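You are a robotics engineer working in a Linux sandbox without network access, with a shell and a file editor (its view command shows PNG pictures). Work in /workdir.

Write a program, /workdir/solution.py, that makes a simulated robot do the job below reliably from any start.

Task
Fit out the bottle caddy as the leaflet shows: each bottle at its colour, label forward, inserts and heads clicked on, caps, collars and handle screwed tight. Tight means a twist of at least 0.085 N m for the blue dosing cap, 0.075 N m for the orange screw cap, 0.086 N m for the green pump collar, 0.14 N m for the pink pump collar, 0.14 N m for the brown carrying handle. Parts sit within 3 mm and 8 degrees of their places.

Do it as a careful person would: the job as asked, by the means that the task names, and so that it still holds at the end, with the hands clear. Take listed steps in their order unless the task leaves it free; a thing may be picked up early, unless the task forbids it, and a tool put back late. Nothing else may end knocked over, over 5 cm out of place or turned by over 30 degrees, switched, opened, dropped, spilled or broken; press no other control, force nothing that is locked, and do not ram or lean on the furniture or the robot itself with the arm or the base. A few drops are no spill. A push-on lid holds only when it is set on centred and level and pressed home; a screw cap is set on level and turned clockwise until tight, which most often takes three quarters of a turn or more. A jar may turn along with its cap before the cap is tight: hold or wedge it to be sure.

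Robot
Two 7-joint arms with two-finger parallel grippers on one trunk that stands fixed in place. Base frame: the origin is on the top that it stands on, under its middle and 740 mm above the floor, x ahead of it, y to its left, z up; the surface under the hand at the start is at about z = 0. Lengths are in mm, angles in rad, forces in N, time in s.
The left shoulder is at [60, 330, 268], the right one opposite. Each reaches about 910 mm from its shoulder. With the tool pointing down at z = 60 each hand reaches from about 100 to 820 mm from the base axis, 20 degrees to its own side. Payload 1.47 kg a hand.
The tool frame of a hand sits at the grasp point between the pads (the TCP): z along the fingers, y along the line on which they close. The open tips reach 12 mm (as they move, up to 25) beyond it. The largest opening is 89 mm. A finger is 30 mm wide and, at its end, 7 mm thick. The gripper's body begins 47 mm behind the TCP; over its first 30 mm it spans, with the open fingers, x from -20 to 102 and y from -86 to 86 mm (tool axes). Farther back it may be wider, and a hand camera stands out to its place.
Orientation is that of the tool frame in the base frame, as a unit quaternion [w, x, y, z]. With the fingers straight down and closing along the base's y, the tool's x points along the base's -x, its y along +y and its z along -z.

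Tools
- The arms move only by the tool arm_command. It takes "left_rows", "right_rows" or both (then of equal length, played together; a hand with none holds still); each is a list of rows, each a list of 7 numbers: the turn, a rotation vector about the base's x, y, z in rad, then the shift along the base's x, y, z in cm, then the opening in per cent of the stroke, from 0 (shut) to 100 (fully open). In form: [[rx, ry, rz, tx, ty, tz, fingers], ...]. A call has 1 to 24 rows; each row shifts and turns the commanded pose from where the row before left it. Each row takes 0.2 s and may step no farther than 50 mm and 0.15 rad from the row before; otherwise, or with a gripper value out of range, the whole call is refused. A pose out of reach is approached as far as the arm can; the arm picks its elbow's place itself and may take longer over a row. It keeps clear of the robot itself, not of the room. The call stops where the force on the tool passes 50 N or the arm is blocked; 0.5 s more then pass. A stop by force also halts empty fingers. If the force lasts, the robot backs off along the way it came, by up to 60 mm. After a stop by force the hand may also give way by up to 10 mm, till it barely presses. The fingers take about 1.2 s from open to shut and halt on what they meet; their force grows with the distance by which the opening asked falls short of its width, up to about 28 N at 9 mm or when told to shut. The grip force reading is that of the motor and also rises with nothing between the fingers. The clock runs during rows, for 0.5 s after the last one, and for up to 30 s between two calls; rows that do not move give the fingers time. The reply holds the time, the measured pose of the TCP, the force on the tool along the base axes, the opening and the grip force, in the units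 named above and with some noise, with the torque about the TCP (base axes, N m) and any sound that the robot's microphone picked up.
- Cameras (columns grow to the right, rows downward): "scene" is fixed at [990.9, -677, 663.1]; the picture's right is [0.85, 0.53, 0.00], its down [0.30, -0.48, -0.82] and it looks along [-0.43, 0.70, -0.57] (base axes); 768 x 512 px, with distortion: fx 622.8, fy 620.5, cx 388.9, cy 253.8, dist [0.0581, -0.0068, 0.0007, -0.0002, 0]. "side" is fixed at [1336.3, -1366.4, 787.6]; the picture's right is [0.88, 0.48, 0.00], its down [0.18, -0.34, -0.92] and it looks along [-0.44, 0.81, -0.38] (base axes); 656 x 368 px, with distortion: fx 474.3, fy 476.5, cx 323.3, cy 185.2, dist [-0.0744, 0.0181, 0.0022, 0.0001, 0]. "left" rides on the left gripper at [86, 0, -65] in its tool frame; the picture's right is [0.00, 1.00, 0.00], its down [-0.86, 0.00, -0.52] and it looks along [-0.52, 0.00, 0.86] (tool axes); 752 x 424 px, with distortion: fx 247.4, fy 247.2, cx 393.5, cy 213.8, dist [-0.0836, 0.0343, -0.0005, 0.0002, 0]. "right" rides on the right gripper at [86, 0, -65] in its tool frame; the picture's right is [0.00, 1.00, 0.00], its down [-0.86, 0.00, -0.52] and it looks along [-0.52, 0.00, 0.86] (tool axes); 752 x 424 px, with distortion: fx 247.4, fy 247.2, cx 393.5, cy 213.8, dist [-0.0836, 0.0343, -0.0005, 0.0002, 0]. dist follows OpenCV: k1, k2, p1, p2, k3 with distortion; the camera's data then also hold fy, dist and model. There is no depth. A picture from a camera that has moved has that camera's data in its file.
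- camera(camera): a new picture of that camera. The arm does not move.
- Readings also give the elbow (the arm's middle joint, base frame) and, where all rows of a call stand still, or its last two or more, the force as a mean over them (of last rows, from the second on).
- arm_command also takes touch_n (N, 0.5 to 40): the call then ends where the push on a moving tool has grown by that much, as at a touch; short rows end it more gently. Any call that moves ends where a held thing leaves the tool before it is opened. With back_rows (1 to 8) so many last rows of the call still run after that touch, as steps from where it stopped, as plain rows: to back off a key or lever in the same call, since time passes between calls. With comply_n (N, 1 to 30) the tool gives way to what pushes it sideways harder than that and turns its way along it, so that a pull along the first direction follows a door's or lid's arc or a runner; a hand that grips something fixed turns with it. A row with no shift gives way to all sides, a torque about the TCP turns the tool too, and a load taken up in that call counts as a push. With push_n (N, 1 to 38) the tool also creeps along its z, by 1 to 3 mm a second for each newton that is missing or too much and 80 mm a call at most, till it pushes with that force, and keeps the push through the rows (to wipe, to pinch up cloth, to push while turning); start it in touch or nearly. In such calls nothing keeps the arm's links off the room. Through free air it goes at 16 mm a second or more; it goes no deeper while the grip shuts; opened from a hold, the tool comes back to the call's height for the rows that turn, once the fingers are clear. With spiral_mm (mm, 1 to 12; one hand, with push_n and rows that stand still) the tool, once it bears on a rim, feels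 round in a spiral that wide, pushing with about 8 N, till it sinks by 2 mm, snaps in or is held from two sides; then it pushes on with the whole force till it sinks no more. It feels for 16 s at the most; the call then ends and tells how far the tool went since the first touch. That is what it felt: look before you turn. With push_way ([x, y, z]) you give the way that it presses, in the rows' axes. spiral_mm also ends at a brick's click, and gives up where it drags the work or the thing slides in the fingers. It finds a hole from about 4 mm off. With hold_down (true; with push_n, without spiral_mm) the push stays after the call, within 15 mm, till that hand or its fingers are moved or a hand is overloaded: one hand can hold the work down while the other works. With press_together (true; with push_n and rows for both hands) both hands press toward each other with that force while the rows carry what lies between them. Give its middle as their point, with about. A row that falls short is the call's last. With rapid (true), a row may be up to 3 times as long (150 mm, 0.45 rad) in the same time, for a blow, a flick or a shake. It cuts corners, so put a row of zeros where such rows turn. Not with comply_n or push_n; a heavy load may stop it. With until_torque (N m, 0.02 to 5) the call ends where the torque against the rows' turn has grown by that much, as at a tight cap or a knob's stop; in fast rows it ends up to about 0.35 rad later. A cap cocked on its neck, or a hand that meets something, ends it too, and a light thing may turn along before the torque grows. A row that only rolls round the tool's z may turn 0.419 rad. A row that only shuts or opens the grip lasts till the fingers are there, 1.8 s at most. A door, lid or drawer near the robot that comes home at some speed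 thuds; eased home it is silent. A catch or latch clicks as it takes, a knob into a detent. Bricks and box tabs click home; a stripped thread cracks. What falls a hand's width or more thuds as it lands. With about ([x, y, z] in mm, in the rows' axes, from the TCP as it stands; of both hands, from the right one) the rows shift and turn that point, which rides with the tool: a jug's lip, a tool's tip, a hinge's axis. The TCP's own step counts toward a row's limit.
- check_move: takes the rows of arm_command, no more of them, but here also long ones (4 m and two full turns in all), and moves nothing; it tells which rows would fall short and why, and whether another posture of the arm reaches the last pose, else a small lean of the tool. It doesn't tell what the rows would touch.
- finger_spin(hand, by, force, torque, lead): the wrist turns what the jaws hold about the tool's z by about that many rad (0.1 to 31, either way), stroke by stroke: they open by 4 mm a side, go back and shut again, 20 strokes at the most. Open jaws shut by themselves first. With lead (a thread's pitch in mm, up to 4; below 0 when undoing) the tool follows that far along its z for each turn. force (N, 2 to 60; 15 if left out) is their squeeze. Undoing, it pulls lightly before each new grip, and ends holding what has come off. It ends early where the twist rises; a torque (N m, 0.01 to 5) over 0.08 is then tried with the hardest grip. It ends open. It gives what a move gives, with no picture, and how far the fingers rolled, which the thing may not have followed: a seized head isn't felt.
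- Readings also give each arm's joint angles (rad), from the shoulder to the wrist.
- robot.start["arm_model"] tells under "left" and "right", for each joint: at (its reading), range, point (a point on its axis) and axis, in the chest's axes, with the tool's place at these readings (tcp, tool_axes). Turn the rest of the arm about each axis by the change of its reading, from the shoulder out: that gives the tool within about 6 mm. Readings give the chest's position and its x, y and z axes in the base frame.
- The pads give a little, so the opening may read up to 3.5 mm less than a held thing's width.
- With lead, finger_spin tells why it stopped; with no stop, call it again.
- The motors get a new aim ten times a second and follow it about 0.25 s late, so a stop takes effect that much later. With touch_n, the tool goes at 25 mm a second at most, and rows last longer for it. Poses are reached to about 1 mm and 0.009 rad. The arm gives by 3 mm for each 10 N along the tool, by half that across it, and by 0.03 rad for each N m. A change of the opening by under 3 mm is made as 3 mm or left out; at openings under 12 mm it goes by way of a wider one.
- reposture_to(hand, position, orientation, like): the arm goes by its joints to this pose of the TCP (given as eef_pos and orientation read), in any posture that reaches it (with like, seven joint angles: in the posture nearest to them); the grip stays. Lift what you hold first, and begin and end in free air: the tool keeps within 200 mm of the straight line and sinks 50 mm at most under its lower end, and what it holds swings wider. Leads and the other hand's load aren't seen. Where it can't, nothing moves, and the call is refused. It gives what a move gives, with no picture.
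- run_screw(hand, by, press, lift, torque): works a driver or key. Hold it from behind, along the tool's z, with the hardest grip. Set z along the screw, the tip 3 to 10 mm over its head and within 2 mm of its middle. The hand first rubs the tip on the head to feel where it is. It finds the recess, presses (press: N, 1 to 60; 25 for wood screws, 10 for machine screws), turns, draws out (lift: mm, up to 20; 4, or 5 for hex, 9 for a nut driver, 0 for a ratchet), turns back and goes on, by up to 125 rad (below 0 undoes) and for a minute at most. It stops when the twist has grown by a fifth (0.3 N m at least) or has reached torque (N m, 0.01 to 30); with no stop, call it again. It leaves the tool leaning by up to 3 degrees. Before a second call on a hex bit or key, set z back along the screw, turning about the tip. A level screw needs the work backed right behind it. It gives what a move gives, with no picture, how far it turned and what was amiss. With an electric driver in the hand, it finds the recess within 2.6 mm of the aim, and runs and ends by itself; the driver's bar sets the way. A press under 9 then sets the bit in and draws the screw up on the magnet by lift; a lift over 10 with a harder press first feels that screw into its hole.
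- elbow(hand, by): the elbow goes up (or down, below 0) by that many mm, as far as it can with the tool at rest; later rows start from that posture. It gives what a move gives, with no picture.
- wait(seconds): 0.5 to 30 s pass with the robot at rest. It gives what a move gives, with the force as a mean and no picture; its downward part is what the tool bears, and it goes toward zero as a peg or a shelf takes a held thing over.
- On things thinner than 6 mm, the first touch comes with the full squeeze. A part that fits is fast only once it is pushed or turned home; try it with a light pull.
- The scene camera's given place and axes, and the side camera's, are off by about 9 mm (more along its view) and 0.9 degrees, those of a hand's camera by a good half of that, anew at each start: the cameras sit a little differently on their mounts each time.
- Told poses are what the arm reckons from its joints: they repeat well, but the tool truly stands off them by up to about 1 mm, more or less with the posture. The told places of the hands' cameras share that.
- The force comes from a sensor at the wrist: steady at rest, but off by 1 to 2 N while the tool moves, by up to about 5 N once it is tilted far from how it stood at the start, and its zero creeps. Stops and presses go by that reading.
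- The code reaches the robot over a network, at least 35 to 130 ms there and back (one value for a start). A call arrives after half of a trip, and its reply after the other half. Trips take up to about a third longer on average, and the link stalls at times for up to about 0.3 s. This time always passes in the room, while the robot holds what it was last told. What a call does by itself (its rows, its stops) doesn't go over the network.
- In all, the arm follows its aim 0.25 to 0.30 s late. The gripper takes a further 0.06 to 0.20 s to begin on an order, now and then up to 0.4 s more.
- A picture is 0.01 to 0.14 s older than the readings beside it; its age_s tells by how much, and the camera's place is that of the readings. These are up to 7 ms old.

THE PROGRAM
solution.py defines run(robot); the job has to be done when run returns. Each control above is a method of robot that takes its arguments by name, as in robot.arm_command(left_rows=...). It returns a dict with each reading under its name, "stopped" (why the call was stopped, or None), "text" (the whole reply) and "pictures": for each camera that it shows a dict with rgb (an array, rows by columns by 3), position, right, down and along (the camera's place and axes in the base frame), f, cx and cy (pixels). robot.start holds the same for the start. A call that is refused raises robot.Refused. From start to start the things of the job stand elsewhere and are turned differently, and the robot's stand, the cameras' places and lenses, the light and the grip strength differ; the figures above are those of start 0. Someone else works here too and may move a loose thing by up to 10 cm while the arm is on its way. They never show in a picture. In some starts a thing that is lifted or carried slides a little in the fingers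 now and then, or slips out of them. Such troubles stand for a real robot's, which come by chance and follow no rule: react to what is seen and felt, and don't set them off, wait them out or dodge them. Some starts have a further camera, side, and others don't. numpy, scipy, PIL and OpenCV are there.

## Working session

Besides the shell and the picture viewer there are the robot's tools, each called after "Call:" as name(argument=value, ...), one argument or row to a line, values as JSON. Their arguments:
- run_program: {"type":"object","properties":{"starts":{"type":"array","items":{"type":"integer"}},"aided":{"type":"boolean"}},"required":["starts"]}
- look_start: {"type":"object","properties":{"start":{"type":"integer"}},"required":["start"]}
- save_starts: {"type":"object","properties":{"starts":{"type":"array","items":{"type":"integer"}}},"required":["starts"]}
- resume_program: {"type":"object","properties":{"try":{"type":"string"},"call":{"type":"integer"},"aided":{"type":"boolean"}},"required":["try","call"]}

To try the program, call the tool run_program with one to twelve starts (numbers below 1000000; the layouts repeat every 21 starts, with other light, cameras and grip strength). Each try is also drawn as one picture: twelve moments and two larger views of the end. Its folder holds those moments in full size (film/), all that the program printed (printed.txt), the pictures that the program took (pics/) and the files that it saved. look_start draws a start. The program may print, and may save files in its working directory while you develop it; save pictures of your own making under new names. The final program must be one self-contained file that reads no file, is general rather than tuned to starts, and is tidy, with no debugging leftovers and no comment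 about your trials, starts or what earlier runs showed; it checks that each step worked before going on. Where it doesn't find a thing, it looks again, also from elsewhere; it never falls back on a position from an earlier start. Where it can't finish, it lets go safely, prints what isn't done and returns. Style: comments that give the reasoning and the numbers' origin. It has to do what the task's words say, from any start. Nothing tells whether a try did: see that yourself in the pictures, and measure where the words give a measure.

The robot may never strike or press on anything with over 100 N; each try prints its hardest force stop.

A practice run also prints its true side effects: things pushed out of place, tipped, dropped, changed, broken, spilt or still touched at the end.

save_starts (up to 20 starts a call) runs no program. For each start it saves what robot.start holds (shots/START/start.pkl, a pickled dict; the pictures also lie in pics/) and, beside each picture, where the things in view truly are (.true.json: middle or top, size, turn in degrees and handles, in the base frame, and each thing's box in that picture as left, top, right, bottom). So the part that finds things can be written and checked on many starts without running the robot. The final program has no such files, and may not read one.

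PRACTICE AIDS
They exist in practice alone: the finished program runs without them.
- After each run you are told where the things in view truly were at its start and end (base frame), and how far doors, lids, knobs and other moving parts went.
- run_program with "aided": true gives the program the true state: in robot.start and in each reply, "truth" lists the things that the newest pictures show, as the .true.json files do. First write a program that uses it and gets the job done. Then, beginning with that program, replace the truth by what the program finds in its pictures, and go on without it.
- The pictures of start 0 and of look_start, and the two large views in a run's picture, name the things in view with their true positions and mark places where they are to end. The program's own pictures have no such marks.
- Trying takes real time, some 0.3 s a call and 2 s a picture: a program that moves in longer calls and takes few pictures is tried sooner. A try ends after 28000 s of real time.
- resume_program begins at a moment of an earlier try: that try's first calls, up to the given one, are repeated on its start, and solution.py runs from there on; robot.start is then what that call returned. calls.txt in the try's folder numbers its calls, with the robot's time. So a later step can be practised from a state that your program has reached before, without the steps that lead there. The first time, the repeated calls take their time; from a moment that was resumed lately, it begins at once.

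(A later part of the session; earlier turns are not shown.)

View /workdir/view/a.png

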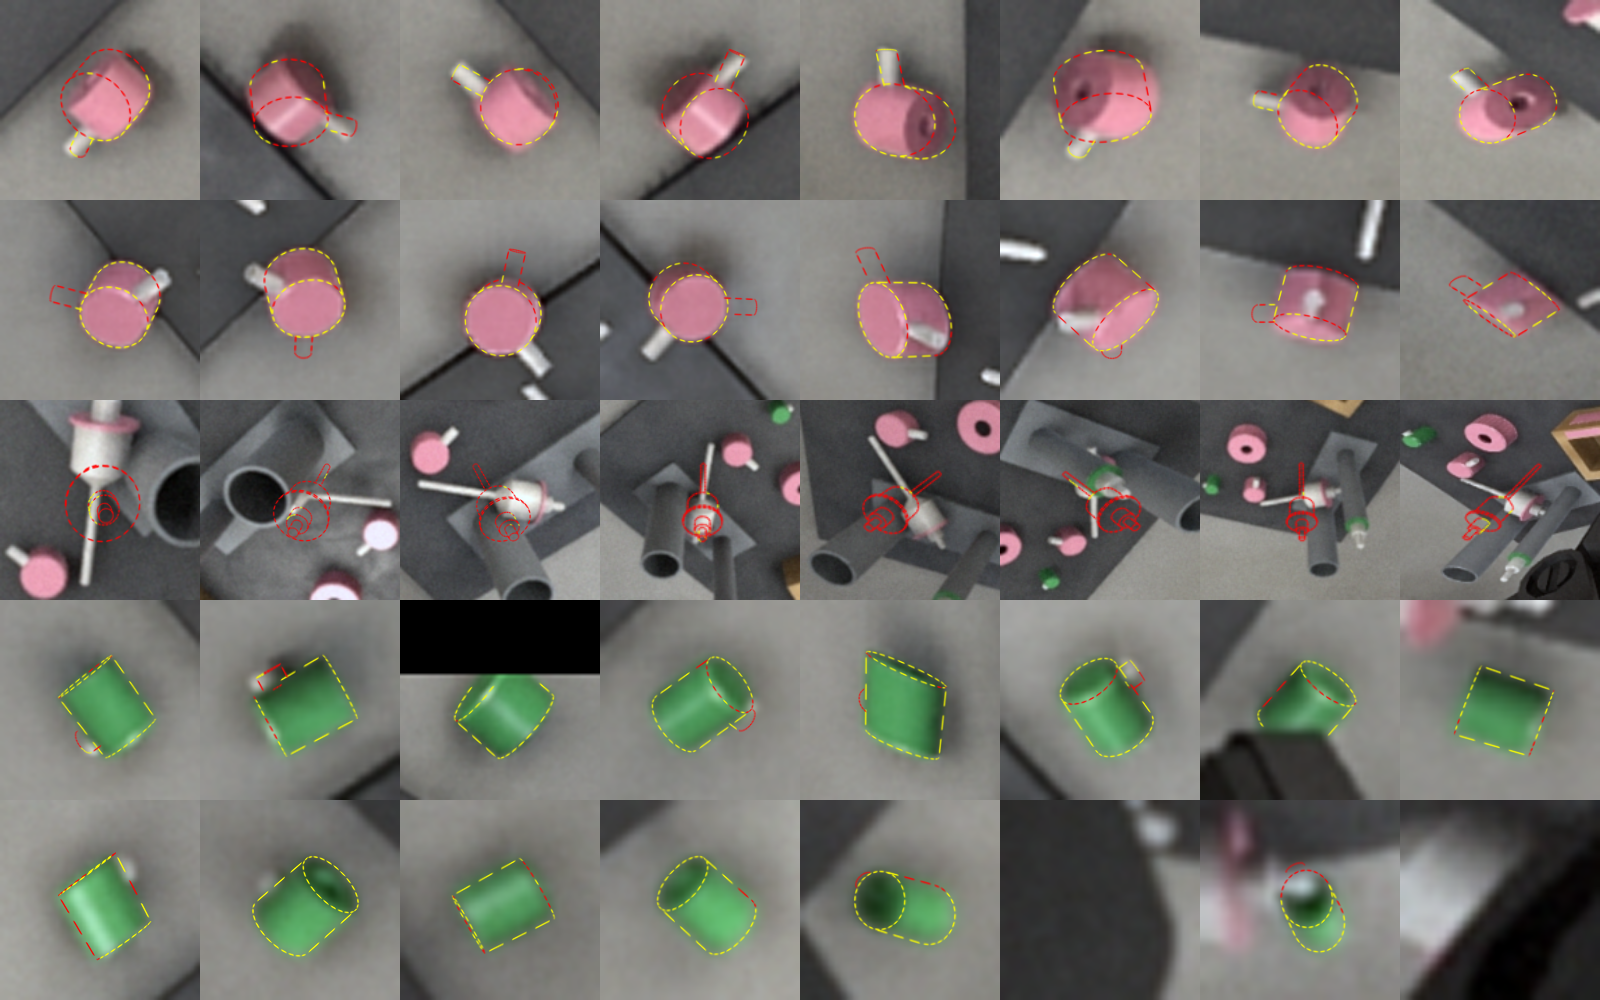

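```bash
cd /workdir; wc -l dev/src/*.py; ls dev dev/exp runs
```

```text
  121 dev/src/00_geometry.py
  196 dev/src/10_shapes.py
  186 dev/src/20_vision.py
   94 dev/src/22_search.py
   82 dev/src/24_calibrate.py
   76 dev/src/26_parts.py
  229 dev/src/30_arm.py
  118 dev/src/40_world.py
 1102 total
dev:
__pycache__
build.py
cache
cal1.py
crop_layouts.py
data.py
exp
lib.py
mont.py
off.py
pic.py
src
t_survey.py
truth.py
xb.py

dev/exp:
aid.py
e1.py
e2.py
e3.py
e4.py
e5.py
e6.py
e7.py
hooks.py
survey1.py
survey2.py

runs:
003_start0
004_start0
005_start11
006_start11
007_start1
008_start12
008_start14
008_start15
008_start29
009_start11
010_start11
011_start11
012_start11
013_start11
014_start11
015_start11
016_start11
017_start11
018_start11
019_start0
019_start1
019_start10
019_start2
019_start3
019_start4
019_start5
019_start6
019_start7
019_start8
019_start9
020_start11
020_start12
020_start13
020_start14
020_start15
020_start16
020_start17
020_start18
020_start19
020_start20
```

```bash
cd /workdir; cat dev/src/00_geometry.py dev/src/10_shapes.py
```

```text
"""Fit out the bottle caddy: bottles, inserts, caps, pumps, collars, heads, handle.

Lengths are in mm, angles in rad, forces in N. Everything is found with the two hand cameras by
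fitting solid models of the parts to the pictures; each part is looked at again just before it is
gripped, in the fingers, and after it is fitted.
"""
import copy
import functools
import itertools
import math

import cv2
import numpy as np
from scipy import ndimage
from scipy.optimize import least_squares
from scipy.spatial import ConvexHull, cKDTree
from scipy.spatial.transform import Rotation

# ---------------------------------------------------------------------------------------------
# Geometry
# ---------------------------------------------------------------------------------------------

PI = math.pi
X, Y, Z = np.eye(3)


class Trouble(Exception):
    """A step did not work out; the caller may look again and try anew."""


def turn(rotvec):
    return Rotation.from_rotvec(np.array(rotvec, float)).as_matrix()


def rotvec(matrix):
    return Rotation.from_matrix(matrix).as_rotvec()


def wrap(angle):
    return (angle + PI) % (2 * PI) - PI


def norm(vector):
    return float(np.linalg.norm(vector))


def unit(vector):
    return np.asarray(vector, float) / max(norm(vector), 1e-9)


def flat(vector):
    return np.array([vector[0], vector[1], 0.0])


def heading(vector):
    return math.atan2(vector[1], vector[0])


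def toward(angle):
    return np.array([math.cos(angle), math.sin(angle), 0.0])


def angle_between(a, b):
    return math.atan2(norm(np.cross(a, b)), float(np.dot(a, b)))


def swing(a, b):
    """The shortest rotation that takes direction a to direction b."""
    axis = np.cross(a, b)
    if norm(axis) < 1e-9:
        axis = np.cross(a, X if abs(a[0]) < 0.9 else Y)
    return turn(unit(axis) * angle_between(a, b))


def smoothstep(value, low, high):
    return np.clip((value - low) / (high - low), 0.0, 1.0)


class Pose:
    """A rigid placement: rotation R (its columns are the axes) and position p."""

    def __init__(self, R=None, p=(0, 0, 0)):
        self.R = np.eye(3) if R is None else np.asarray(R, float)
        self.p = np.array(p, float)

    def __matmul__(self, other):
        return Pose(self.R @ other.R, self.R @ other.p + self.p)

    def __call__(self, points):
        return np.asarray(points, float) @ self.R.T + self.p

    def inverse(self):
        return Pose(self.R.T, -self.R.T @ self.p)

    def shifted(self, by):
        return Pose(self.R, self.p + by)

    def turned(self, by, about=None):
        about = self.p if about is None else about
        return Pose(turn(by) @ self.R, turn(by) @ (self.p - about) + about)

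    @property
    def axis(self):
        return self.R[:, 2]

    @property
    def tilt(self):
        return angle_between(self.axis, Z)


def pointing_down(camera_heading):
    """Tool axes with the fingers straight down and the camera (tool x) on that side."""
    x = toward(camera_heading)
    return np.column_stack([x, np.cross(-Z, x), -Z])


def tool_axes(fingers, camera_side):
    """Tool axes from the direction of the fingers and, roughly, the side of the camera."""
    z = unit(fingers)
    y = unit(np.cross(z, camera_side))
    return np.column_stack([np.cross(y, z), y, z])
# ---------------------------------------------------------------------------------------------
# Shapes
# ---------------------------------------------------------------------------------------------

# Colour families. WARM is orange, wood and brown alike; HOLE is only darker than its rim.
BLUE, GREEN, PINK, WARM, WHITE, GREY, HOLE = range(7)
PRINT = HOLE    # in searching, where openings play no part, the last place is for printed lines


class Piece:
    """A convex solid of one colour, with points along its edges."""

    def __init__(self, corners, colour):
        hull = ConvexHull(np.array(corners, float))
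        self.colour, self.corners = colour, hull.points[hull.vertices]
        self.solid = hull.volume > 0.1 * hull.area
        self.planes = np.unique(hull.equations.round(6), axis=0)
        rows = []
        for face, neighbours in enumerate(hull.neighbors):
            for k, other in enumerate(neighbours):
                normals = hull.equations[[face, other], :3]
                if other > face and norm(normals[0] - normals[1]) > 1e-5:
                    a, b = hull.points[np.delete(hull.simplices[face], k)]
                    count = math.ceil(norm(b - a) / 6)
                    rows += [[*(a + (b - a) * (i + 0.5) / count), *unit(b - a), *normals.ravel(),
                              norm(b - a) / count, colour] for i in range(count)]
        self.edges = np.array(rows)    # point, direction, both faces' normals, length, colour

    def distance(self, points):
        return (points @ self.planes[:, :3].T + self.planes[:, 3]).max(axis=1)


class Shape:
    """A union of pieces. A part's origin is the middle of its foot; z runs up, x to its front."""

    def __init__(self, *pieces):
        self.pieces, self.solids = pieces, [piece for piece in pieces if piece.solid]
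        self.corners = np.vstack([piece.corners for piece in pieces])
        self.edges = np.vstack([piece.edges for piece in pieces])
        self.low, self.high = self.corners.min(axis=0), self.corners.max(axis=0)
        self.height = self.high[2]
        self.middle = np.array([0, 0, (self.low[2] + self.high[2]) / 2])
        self.radius = np.linalg.norm(self.corners - self.middle, axis=1).max()

    def distance(self, points):
        """About how far the points lie outside; negative inside."""
        return np.min([piece.distance(points) for piece in self.solids], axis=0)

    def lattice(self, step, margin=0.0):
        """Points of a lattice in the shape, or within the margin of it."""
        counts = np.ceil((self.high - self.low + 2 * margin) / step).astype(int)
        points = (np.indices(counts).reshape(3, -1).T - (counts - 1) / 2) * step + (self.low + self.high) / 2
        return points[self.distance(points) < margin]

    def cast(self, eye, rays):
        """How far along each ray the shape is met (inf if never), and its colour there."""
        depth, colour = np.full(len(rays), np.inf), np.full(len(rays), -1)
        near = np.flatnonzero(np.linalg.norm(np.cross(rays, self.middle - eye), axis=1) < self.radius)
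        for piece in self.pieces if len(near) else ():
            slope = rays[near] @ piece.planes[:, :3].T
            reach = -(piece.planes[:, :3] @ eye + piece.planes[:, 3]) / np.where(slope == 0, 1e-12, slope)
            enter = np.where(slope < 0, reach, -np.inf).max(axis=1)
            hit = (enter < np.where(slope >= 0, reach, np.inf).min(axis=1)) & (enter > 0) & (enter < depth[near])
            depth[near[hit]], colour[near[hit]] = enter[hit], piece.colour
        return depth, colour


def ring(diameter, z, side=0.0):
    """A circle; or, given a side, a square of that side with corners rounded to the diameter."""
    angles = (np.arange(24) + 0.5) * PI / 12
    points = np.column_stack([np.cos(angles), np.sin(angles)])
    points = points * diameter / 2 * 1.005 + np.sign(points) * max(0.0, side - diameter) / 2
    return np.column_stack([points, np.full(24, z)])


def lathe(colour, *profile):
    """A piece from its (diameter, height) or (corner diameter, height, side) sections."""
    return Piece(np.vstack([ring(*section) for section in profile]), colour)


def block(colour, xs, ys, zs):
    return Piece(list(itertools.product(xs, ys, zs)), colour)


def patch(colour, outline, facing):
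    """A label, tag or opening: a very flat pyramid, so that only its border is an edge."""
    outline = np.array(outline, float) + 0.05 * facing
    return Piece(np.vstack([outline, outline.mean(axis=0) + 0.1 * facing]), colour)


def rectangle(colour, xs, ys, zs, facing):
    return patch(colour, list(itertools.product(xs, ys, zs)), facing)


def nozzle(diameter, z, start, end):
    return Piece(np.vstack([ring(diameter, x) @ turn(Y * PI / 2).T + z * Z for x in (start, end)]), WHITE)


# The parts' sizes were measured in the hand cameras' pictures and between the fingers.
def bottle_shape(colour, bore):
    return Shape(lathe(colour, (20, 0, 44), (20, 77, 44), (20, 84, bore + 3)),
                 lathe(colour, (bore + 4, 84), (bore + 4, 98), (bore + 3, 100)),
                 patch(HOLE, ring(bore, 100), Z),
                 rectangle(WHITE, [22], (-14, 14), (30, 70), X))


def insert_shape(colour, bore, height, base, tip, hole):
    return Shape(lathe(colour, (bore - 0.8, 0), (bore - 0.8, 8)),
                 lathe(colour, (bore + 4.5, 8), (bore + 4.5, 10)),
                 lathe(colour, (base, 10), (tip, height)),
                 patch(HOLE, ring(hole, height), Z))


def drum(colour, diameter, height):
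    return lathe(colour, (diameter, 0), (diameter - 0.6, height - 0.6))    # the top edge is broken


def collar_shape(colour, diameter):
    return Shape(drum(colour, diameter, 18), patch(HOLE, ring(14, 17.4), Z))


def pump_shape(colour, bore):
    return Shape(lathe(WHITE, (4.5, 0), (4.5, 58)),
                 lathe(WHITE, (7, 58), (bore - 1, 66), (bore - 1, 88)),
                 lathe(colour, (bore + 5, 88), (bore + 5, 90)),
                 lathe(WHITE, (13, 90), (13, 100)),
                 lathe(WHITE, (6, 100), (6, 110)))


def head_shape(colour, diameter, spout):
    return Shape(drum(colour, diameter, 18), nozzle(6, 12, diameter / 2 - 1, diameter / 2 + spout))


HANDLE = Shape(lathe(WARM, (22, 0), (22, 10), (16, 14)), lathe(WARM, (16, 14), (16, 118)),
               lathe(WARM, (16, 118), (34, 130), (34, 146), (24, 152)))

# The caddy's pockets: colour and place along it. Its origin lies on the board, x toward the tags.
POCKETS = {BLUE: -120.0, GREEN: -50.0, WARM: 50.0, PINK: 120.0}
CADDY_TOP, POCKET_FLOOR, STUD_TOP = 36.0, 8.0, 50.0
CADDY = Shape(block(WARM, (-35, 35), (-155, 155), (0, CADDY_TOP)),
              lathe(WHITE, (6, CADDY_TOP), (6, STUD_TOP)),
              *[piece for colour, y in POCKETS.items() for piece in (
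                  rectangle(HOLE, (-23, 23), (y - 23, y + 23), [CADDY_TOP], Z),
                  rectangle(colour, (25, 33), (y - 20, y + 20), [CADDY_TOP], Z),
                  rectangle(colour, [35], (y - 20, y + 20), (12, 30), X))])
# The pumps' stand: a plate with a narrow and a wide tube, and where a pump in each has its foot.
STAND_SEATS = {GREEN: (0, -42.5, 8), PINK: (0, 42.5, 8)}
STAND = Shape(block(GREY, (-28, 28), (-70, 70), (0, 4)),
              *[Piece(np.vstack([ring(width, 4), ring(width, 94)]) + flat(STAND_SEATS[colour]), GREY)
                for colour, width in ((GREEN, 21), (PINK, 34))])
# The leaflet is an A3 sheet that leans back at 60 degrees; its origin is the middle of its foot.
LEAFLET = Shape(Piece([(x - 148.5 * up, y, 257 * up + 1) for x in (-2, 0) for y in (-210, 210) for up in (0, 1)], WHITE))
BOARD_TOP = 8.0
BOARD = Shape(block(GREY, (-159.3, 159.3), (-389, 389), (0, BOARD_TOP)))


@functools.cache
def gripper_shape(opening):
    """The gripper in its tool frame at an opening (in whole mm), as the cameras show it."""
    half, tip = opening / 2, tip_reach(opening)
    elbow_y, elbow_z = np.interp(opening, [0, 44, 89], [49, 67, 86]), np.interp(opening, [0, 44, 89], [-40, -50, -66])
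    pieces = [block(GREY, (-20, 30), (-52, 52), (-62, -47)), block(GREY, (-38, 38), (-52, 52), (-150, -62)),
              block(GREY, (-58, -35), (-16, 16), (-118, -78))]
    for side in (-1, 1):
        link = [(half + 5, tip - 40), (half + 15, tip - 39), (elbow_y, elbow_z), (elbow_y, elbow_z - 12), (30, -70), (20, -47)]
        pieces += [block(GREY, (-15, 15), (side * half, side * (half + 7)), (tip - 10, tip)),
                   block(GREY, (-15, 15), (side * half, side * (half + 10)), (tip - 41, tip - 9)),
                   Piece([(x, side * y, z) for x in (-19, 19) for y, z in link], GREY)]
    return Shape(*pieces)


@functools.cache
def gripper_points(opening):
    """Points all over the gripper, its camera and the wrist, to judge clearances by."""
    shape = Shape(*gripper_shape(opening).pieces, block(GREY, (66, 114), (-16, 16), (-104, -56)),
                  block(GREY, (30, 70), (-16, 16), (-135, -85)), lathe(GREY, (84, -260), (84, -150)))
    inside = shape.lattice(9)
    return np.vstack([shape.corners, shape.edges[::2, :3], inside[shape.distance(inside) > -9]])


class Thing:
    """A shape at a pose."""

    def __init__(self, name, shape, pose=None):
        self.name, self.shape, self.pose = name, shape, pose

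    @property
    def middle(self):
        return self.pose(self.shape.middle)

    def distance(self, points):
        return self.shape.distance(self.pose.inverse()(points))

    def covers(self, points, margin=0.0):
        """Whether the points lie above or below this flat-lying box, or within a margin of it."""
        return (np.abs(self.pose.inverse()(points)) - self.shape.high)[..., :2].max(axis=-1) < margin
```

```bash
cd /workdir; cat dev/src/20_vision.py dev/src/22_search.py
```

```text
# ---------------------------------------------------------------------------------------------
# Seeing
# ---------------------------------------------------------------------------------------------

# Hue (degrees, with half width) and the saturation at which each colour family sets in.
HUES = {BLUE: (215, 25, 0.12), GREEN: (128, 26, 0.14), PINK: (341, 24, 0.12), WARM: (28, 20, 0.2)}


def families(colours):
    """For white-balanced colours, how well (0 to 1) each fits each family, along a new last axis."""
    hsv = cv2.cvtColor(np.ascontiguousarray(colours, np.float32).reshape(-1, 1, 3), cv2.COLOR_RGB2HSV)
    hue, saturation, value = np.moveaxis(hsv.reshape(colours.shape), -1, 0)
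    fits = [smoothstep(-np.abs((hue - middle + 180) % 360 - 180), -width - 4, -width + 4)
            * smoothstep(saturation, least, least + 0.1) for middle, width, least in HUES.values()]
    plain = smoothstep(-saturation, -0.35, -0.2)
    return np.stack(fits + [plain * smoothstep(value, 0.25, 0.4), plain, np.ones_like(hue)], axis=-1)


class View:
    """A hand camera's picture, with the tool's pose when it was taken."""

    def __init__(self, picture, hand, tool):
        self.hand, self.tool, self.rgb = hand, tool, picture["rgb"]
        self.focal = np.array([picture["f"], picture["fy"]])
        self.centre = np.array([picture["cx"], picture["cy"]])
        self.lens = picture["dist"]
        self.gripper = Thing("gripper", gripper_shape(round(hand.opening)), tool)

    @property
    def pose(self):
        return self.tool @ self.hand.mount

    def project(self, points):
        """Pixels of the points, and whether each lies within the picture."""
        x, y, z = np.moveaxis(self.pose.inverse()(points), -1, 0)
        ahead = z > 0.45 * np.hypot(x, y)      # farther out the lens model folds back
        x, y = x / np.where(ahead, z, 1e3), y / np.where(ahead, z, 1e3)
        k1, k2, p1, p2, k3 = self.lens
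        r2 = x * x + y * y
        radial = 1 + r2 * (k1 + r2 * (k2 + r2 * k3))
        pixels = np.stack([x * radial + 2 * p1 * x * y + p2 * (r2 + 2 * x * x),
                           y * radial + 2 * p2 * x * y + p1 * (r2 + 2 * y * y)], axis=-1) * self.focal + self.centre
        size = np.array(self.rgb.shape[1::-1])
        return pixels, ahead & (pixels > 2).all(axis=-1) & (pixels < size - 3).all(axis=-1)

    def colours(self, pixels):
        channels = [ndimage.map_coordinates(self.rgb[..., k], [pixels[..., 1], pixels[..., 0]], np.float32, 1, "nearest")
                    for k in range(3)]
        return np.stack(channels, axis=-1) * (self.hand.balance / 255)

    def families(self):
        """Each pixel's fit to the families, for searching: white means lighter than its surroundings
        here, and grey the board's dark grey."""
        fits = families(self.rgb * (self.hand.balance / 255).astype(np.float32))
        value = self.rgb.min(axis=2)
        fits[..., WHITE] *= smoothstep(value / (cv2.medianBlur(value, 61) + 1.0), 1.08, 1.3)
        fits[..., GREY] *= 1 - value / np.percentile(value, 80)
        fits[..., PRINT] = smoothstep(cv2.morphologyEx(cv2.blur(value, (3, 3)), cv2.MORPH_GRADIENT, np.ones((5, 5))), 8, 20)
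        return fits

    def unhidden(self):
        """Which pixels the gripper leaves free."""
        mask = np.ones(self.rgb.shape[:2], np.uint8)
        for piece in self.gripper.shape.pieces:
            pixels, seen = self.project(self.tool(piece.edges[:, :3]))
            if seen.any():
                cv2.fillConvexPoly(mask, cv2.convexHull(pixels[seen].astype(np.int32)), 0)
        return cv2.erode(mask, np.ones((9, 9), np.uint8))

    def cast(self, points, things):
        """Depth and colour of the first of the things, or the gripper, on the way to each point."""
        eye = self.pose.p
        rays = (points - eye) / np.linalg.norm(points - eye, axis=1, keepdims=True)
        depth, colour = np.full(len(points), np.inf), np.full(len(points), -1)
        for thing in [self.gripper, *things]:
            reach, shade = thing.shape.cast(thing.pose.inverse()(eye), rays @ thing.pose.R)
            depth, colour = np.minimum(depth, reach), np.where(reach < depth, shade, colour)
        return depth, colour

    def profiles(self, points, along, across, reach):
        """Colours across edges, every half pixel; with the offsets in pixels and the pixels per mm."""
        pixels = self.project(points)[0]
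        normal = (self.project(points + 0.1 * along)[0] - pixels) @ [[0, 1], [-1, 0]]
        normal /= np.linalg.norm(normal, axis=1, keepdims=True) + 1e-12
        scale = ((self.project(points + 0.1 * across)[0] - pixels) * normal).sum(axis=1) * 10
        normal, scale = normal * np.sign(scale)[:, None], np.abs(scale)
        steps = 2 * int(np.clip(reach * np.median(scale), 2, 25)) + 4
        offsets = np.arange(-steps, steps + 1) / 2
        return self.colours(pixels[:, None] + offsets[:, None] * normal[:, None]), offsets[4:-4], scale


def best_edges(colours, gate, offsets, spread):
    """For each profile the offset of the best edge, near ones preferred, and its clarity (0 to 1).
    The lens blurs light, not the stored values, so edges are placed with the gamma undone."""
    step, rise = (np.linalg.norm(values[:, 6:-2] - values[:, 2:-6], axis=2) for values in (colours, colours ** 2.2))
    step /= 0.5 + np.linalg.norm(colours[:, 4:-4], axis=2)
    peaks = np.zeros(rise.shape)
    peaks[:, 1:-1] = gate[:, 1:-1] * (rise[:, 1:-1] >= rise[:, :-2]) * (rise[:, 1:-1] > rise[:, 2:])
    merit = peaks * np.sqrt(step) * np.exp(-0.5 * (offsets / spread[:, None]) ** 2)
    rows, best = np.arange(len(rise)), np.clip(merit.argmax(axis=1), 1, len(offsets) - 2)
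    before, peak, after = (rise[rows, best + k] for k in (-1, 0, 1))
    fine = np.clip(0.25 * (after - before) / np.maximum(2 * peak - before - after, 1e-6), -0.25, 0.25)
    return offsets[best] + fine, peaks[rows, best] * smoothstep(step[rows, best], 0.03, 0.12)


class Edges:
    """A thing's edges as one view should show them, and how far off (mm) the picture has them."""

    def __init__(self, view, thing, others, reach):
        pose, table = thing.pose, thing.shape.edges
        sight = table[:, :3] - pose.inverse()(view.pose.p)
        faces = table[:, 6:9], table[:, 9:12]
        front = [(normal * sight).sum(axis=1) < 0 for normal in faces]
        outline = front[0] != front[1]
        keep = outline | (front[0] & ((faces[0] * faces[1]).sum(axis=1) < 0.5))    # or a sharp crease
        keep[keep] = view.project(pose(table[keep, :3]))[1]
        table, sight, outline = table[keep], sight[keep], outline[keep]
        across = np.cross(table[:, 3:6], sight)
        seen_length = table[:, 12] * np.linalg.norm(across, axis=1) / np.linalg.norm(sight, axis=1)
        across /= np.linalg.norm(across, axis=1, keepdims=True) + 1e-12
        across *= np.where((across * (table[:, 6:9] + table[:, 9:12])).sum(axis=1) < 0, -1, 1)[:, None]
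        points, across, colour = pose(table[:, :3]), across @ pose.R.T, table[:, 13].astype(int)
        # An edge counts where nothing hides it and its inner side shows its own colour.
        depth, shade = (values.reshape(3, -1) for values in view.cast(
            np.vstack([points + gap * across for gap in (0.2, -0.3, 1.2)]), [thing, *others]))
        distance = np.linalg.norm(sight, axis=1)
        keep = (depth[0] > distance - 1.2) & (shade[1] == colour) & (depth[2] > distance - 8)
        self.points, self.across, self.local = points[keep], across[keep], table[keep]
        self.offset = self.clarity = self.weight = self.error = np.zeros(0)
        if not keep.any():
            return
        colour, outline, beyond = colour[keep], outline[keep], shade[2, keep]
        colours, offsets, scale = view.profiles(self.points, self.local[:, 3:6] @ pose.R.T, self.across, reach)
        own = np.take_along_axis(families(colours), colour[:, None, None], axis=2)[..., 0]
        # Inside an edge the colour must be the piece's own. Outside it should be another, unless the
        # thing goes on there; an opening must be darker than its rim.
        distinct = outline & (beyond != colour) & (colour != HOLE)
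        gate = own[:, :-8] * np.where((distinct & (colour < WHITE))[:, None], 1 - 0.85 * own[:, 8:], 1.0)
        gate *= np.where((colour == HOLE)[:, None], (colours[:, 6:-2] - colours[:, 2:-6]).sum(axis=2) > 0, 1.0)
        found, self.clarity = best_edges(colours, gate, offsets, np.maximum(0.7 * reach * scale, 1.2))
        self.offset = found / scale
        self.error = np.hypot(0.35 / scale, 0.15)     # a third of a pixel, and the model's own error
        self.weight = seen_length[keep] * np.where(distinct | (colour == HOLE), 1.0, 0.25)
        self.outline, self.distinct = outline, distinct

    def weights(self, reach):
        """Least-squares weights. Neighbours share their errors, so 25 mm of edge count as one
        measurement and a whole view as 12 at most; offsets beyond the reach are outliers."""
        share = self.weight * self.clarity / max(25.0, self.weight.sum() / 12)
        return share / self.error ** 2 / (1 + (self.offset / np.maximum(0.6 * reach, 1.5 * self.error)) ** 2) ** 2


def slopes(points, across, about):
    """How a shift and a turn about a point move edge points across their edges."""
    return np.hstack([across, np.cross(points - about, across)])


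def fit(thing, views, others, leeway, reaches=(8, 6, 4, 3, 2, 1.5, 1), axes=np.eye(3)):
    """Moves the thing so that its edges meet those in the views. leeway is how far it may be off:
    three shifts and three turns about its middle, along the given axes. Returns the share of its
    visible edges that the pictures bear out."""
    frame = np.kron(np.eye(2), axes)
    prior = frame @ np.diag(1 / np.square(leeway)) @ frame.T
    start, middle = thing.pose, thing.middle
    for reach in reaches:
        moved = np.r_[thing.middle - middle, rotvec(thing.pose.R @ start.R.T)]
        matrix, pull = prior.copy(), -prior @ moved
        for view in views:
            edges = Edges(view, thing, others, reach)
            J = slopes(edges.points, edges.across, thing.middle)
            weighted = J.T * edges.weights(reach)
            matrix, pull = matrix + weighted @ J, pull + weighted @ edges.offset
        change = np.linalg.solve(matrix, pull)
        thing.pose = thing.pose.turned(change[3:], thing.middle).shifted(change[:3])
    return agreement(thing, views, others)


def agreement(thing, views, others):
    """The share of the thing's visible edges that the pictures show within about a millimetre."""
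    found, expected = 0.0, 1e-9
    for view in views:
        edges = Edges(view, thing, others, 1.5)
        weight = edges.weight / edges.error
        found += (weight * edges.clarity * np.exp(-0.5 * edges.offset ** 2 / (0.5 + edges.error ** 2))).sum()
        expected += weight.sum()
    return found / expected
class Evidence:
    """For each cell of a box, how far the views agree that a colour family shows in its direction.

    Inside a thing all views agree, around it only some, so its shape stands out."""

    CELL = 4.0

    def __init__(self, views, low, high):
        self.low = np.array(low, float)
        self.size = np.ceil((np.array(high) - self.low) / self.CELL).astype(int)
        self.fits = np.zeros((PRINT + 1, *self.size), np.float32)
        total = np.full(self.size, 0.15, np.float32)     # what few or far views show counts less
        layer = np.indices((*self.size[:2], 1)).reshape(3, -1).T * self.CELL + self.low
        for view in views:
            fits, free = view.families(), view.unhidden()
            for k in range(self.size[2]):
                points = layer + k * self.CELL * Z
                pixels, seen = view.project(points)
                columns, rows = np.where(seen[:, None], pixels + 0.5, 0).astype(int).T
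                weight = seen * free[rows, columns] / (0.5 + ((points - view.pose.p) ** 2).sum(axis=1) / 300 ** 2)
                self.fits[..., k] += (fits[rows, columns].T * weight).reshape(-1, *self.size[:2])
                total[..., k] += weight.reshape(self.size[:2])
        self.fits /= total
        self.fits **= 2

    def cells(self, points):
        return np.clip(np.rint((points - self.low) / self.CELL).astype(int), 0, self.size - 1)

    def explain(self, thing):
        """Wipes out what a thing that has been found accounts for."""
        cells = self.cells(thing.pose(thing.shape.lattice(3, margin=5)))
        self.fits[:GREY, cells[:, 0], cells[:, 1], cells[:, 2]] = 0

    def rectangle(self, shape, colour, foot, yaws):
        """The pose of a box that stands at a known height: where the level of its top has the
        colour just inside its border and not just outside."""
        plan = self.fits[colour, :, :, self.cells(Z * (foot + shape.pieces[0].corners[:, 2].max() - 2))[2]]
        span = math.ceil(shape.radius / self.CELL) + 3
        grid = (np.indices((2 * span + 1, 2 * span + 1, 1)).reshape(3, -1).T - [span, span, 0]) * self.CELL
        found = []
        for yaw in yaws:
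            outside = (np.abs(grid @ turn(Z * yaw)) - shape.high)[:, :2].max(axis=1)
            kernel = (-outside * np.exp(-(outside / 7) ** 2)).reshape(2 * span + 1, -1).astype(np.float32)
            scores = cv2.filter2D(plan, -1, kernel, borderType=cv2.BORDER_REPLICATE)
            cell = np.unravel_index(scores.argmax(), scores.shape)
            found.append((scores.max(), yaw, *(np.array(cell) * self.CELL + self.low[:2])))
        _, yaw, x, y = max(found)
        return Pose(turn(Z * yaw), [x, y, foot])

    def leaflets(self, limit):
        """Likely poses of the leaflet, with its foot behind that x: lines along its border, none outside."""
        def border(gap):
            return np.array([(gap, y, 2) for y in np.linspace(-210, 210, 25)] + [
                (-up / math.sqrt(3), side * (210 + gap), up + 2) for side in (-1, 1) for up in np.linspace(0, 120, 13)])

        origins = np.array(list(itertools.product(np.arange(220, limit, 4), np.arange(-200, 200, 4), [0])))
        found = []
        for yaw in np.arange(-0.3, 0.3, 0.015):
            on, outside = (self.fits[PRINT][tuple(self.cells(origins[:, None] + border(gap) @ turn(Z * yaw).T).T)]
                           for gap in (0, 12))
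            scores = (np.sqrt(on) - np.sqrt(outside)).mean(axis=0)
            found.append((scores.max(), yaw, scores.argmax()))
        return [Pose(turn(Z * yaw), origins[best]) for _, yaw, best in sorted(found)[-4:]]

    def candidates(self, shape, attitudes, board, raised, count):
        """The best distinct poses of a shape that rests on the board or the table, or is raised
        above them by so much at the most."""
        inside, around = shape.lattice(2), shape.lattice(3, margin=9)
        around = around[shape.distance(around) > 4]
        inside, around = (points[np.random.default_rng(0).permutation(len(points))[:200]] for points in (inside, around))
        colours = np.array([piece.colour for piece in shape.solids])[
            np.argmin([piece.distance(inside) for piece in shape.solids], axis=0)]
        main = np.bincount(colours).argmax()
        anchor = inside[np.argmin(shape.distance(inside) + 1e3 * (colours != main))]
        seeds = np.argwhere(self.fits[main] > 0.12) * self.CELL + self.low
        lowest_floor, highest_floor = (BOARD_TOP * board.covers(seeds, way * shape.radius) for way in (-1, 1))
        found = []
        for R in attitudes:
            lowest = (shape.corners @ R.T)[:, 2].min()
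            origins = seeds - R @ anchor
            origins = origins[(origins[:, 2] + lowest > lowest_floor - 2.5) & (origins[:, 2] + lowest < highest_floor + raised + 2.5)]
            if len(origins):
                above = around[(around @ R.T)[:, 2] > lowest + 2]
                a, b = (np.moveaxis(self.cells(origins[:, None] + points @ R.T), -1, 0) for points in (inside, above))
                scores = self.fits[colours, a[0], a[1], a[2]].mean(axis=1) - self.fits[main, b[0], b[1], b[2]].mean(axis=1)
                for _ in range(3):
                    best = origins[scores.argmax()]
                    found.append((scores.max(), Pose(R, best)))
                    scores[np.linalg.norm(origins - best, axis=1) < 25] = -1
        chosen, ends = [], [shape.middle * 0, shape.middle * 2]
        for score, pose in sorted(found, key=lambda pair: -pair[0]):
            if len(chosen) < count and all(np.abs(pose(ends) - other(ends)).max() > 4 + 0.2 * shape.height for _, other in chosen):
                chosen.append((score, pose))
        return chosen
```

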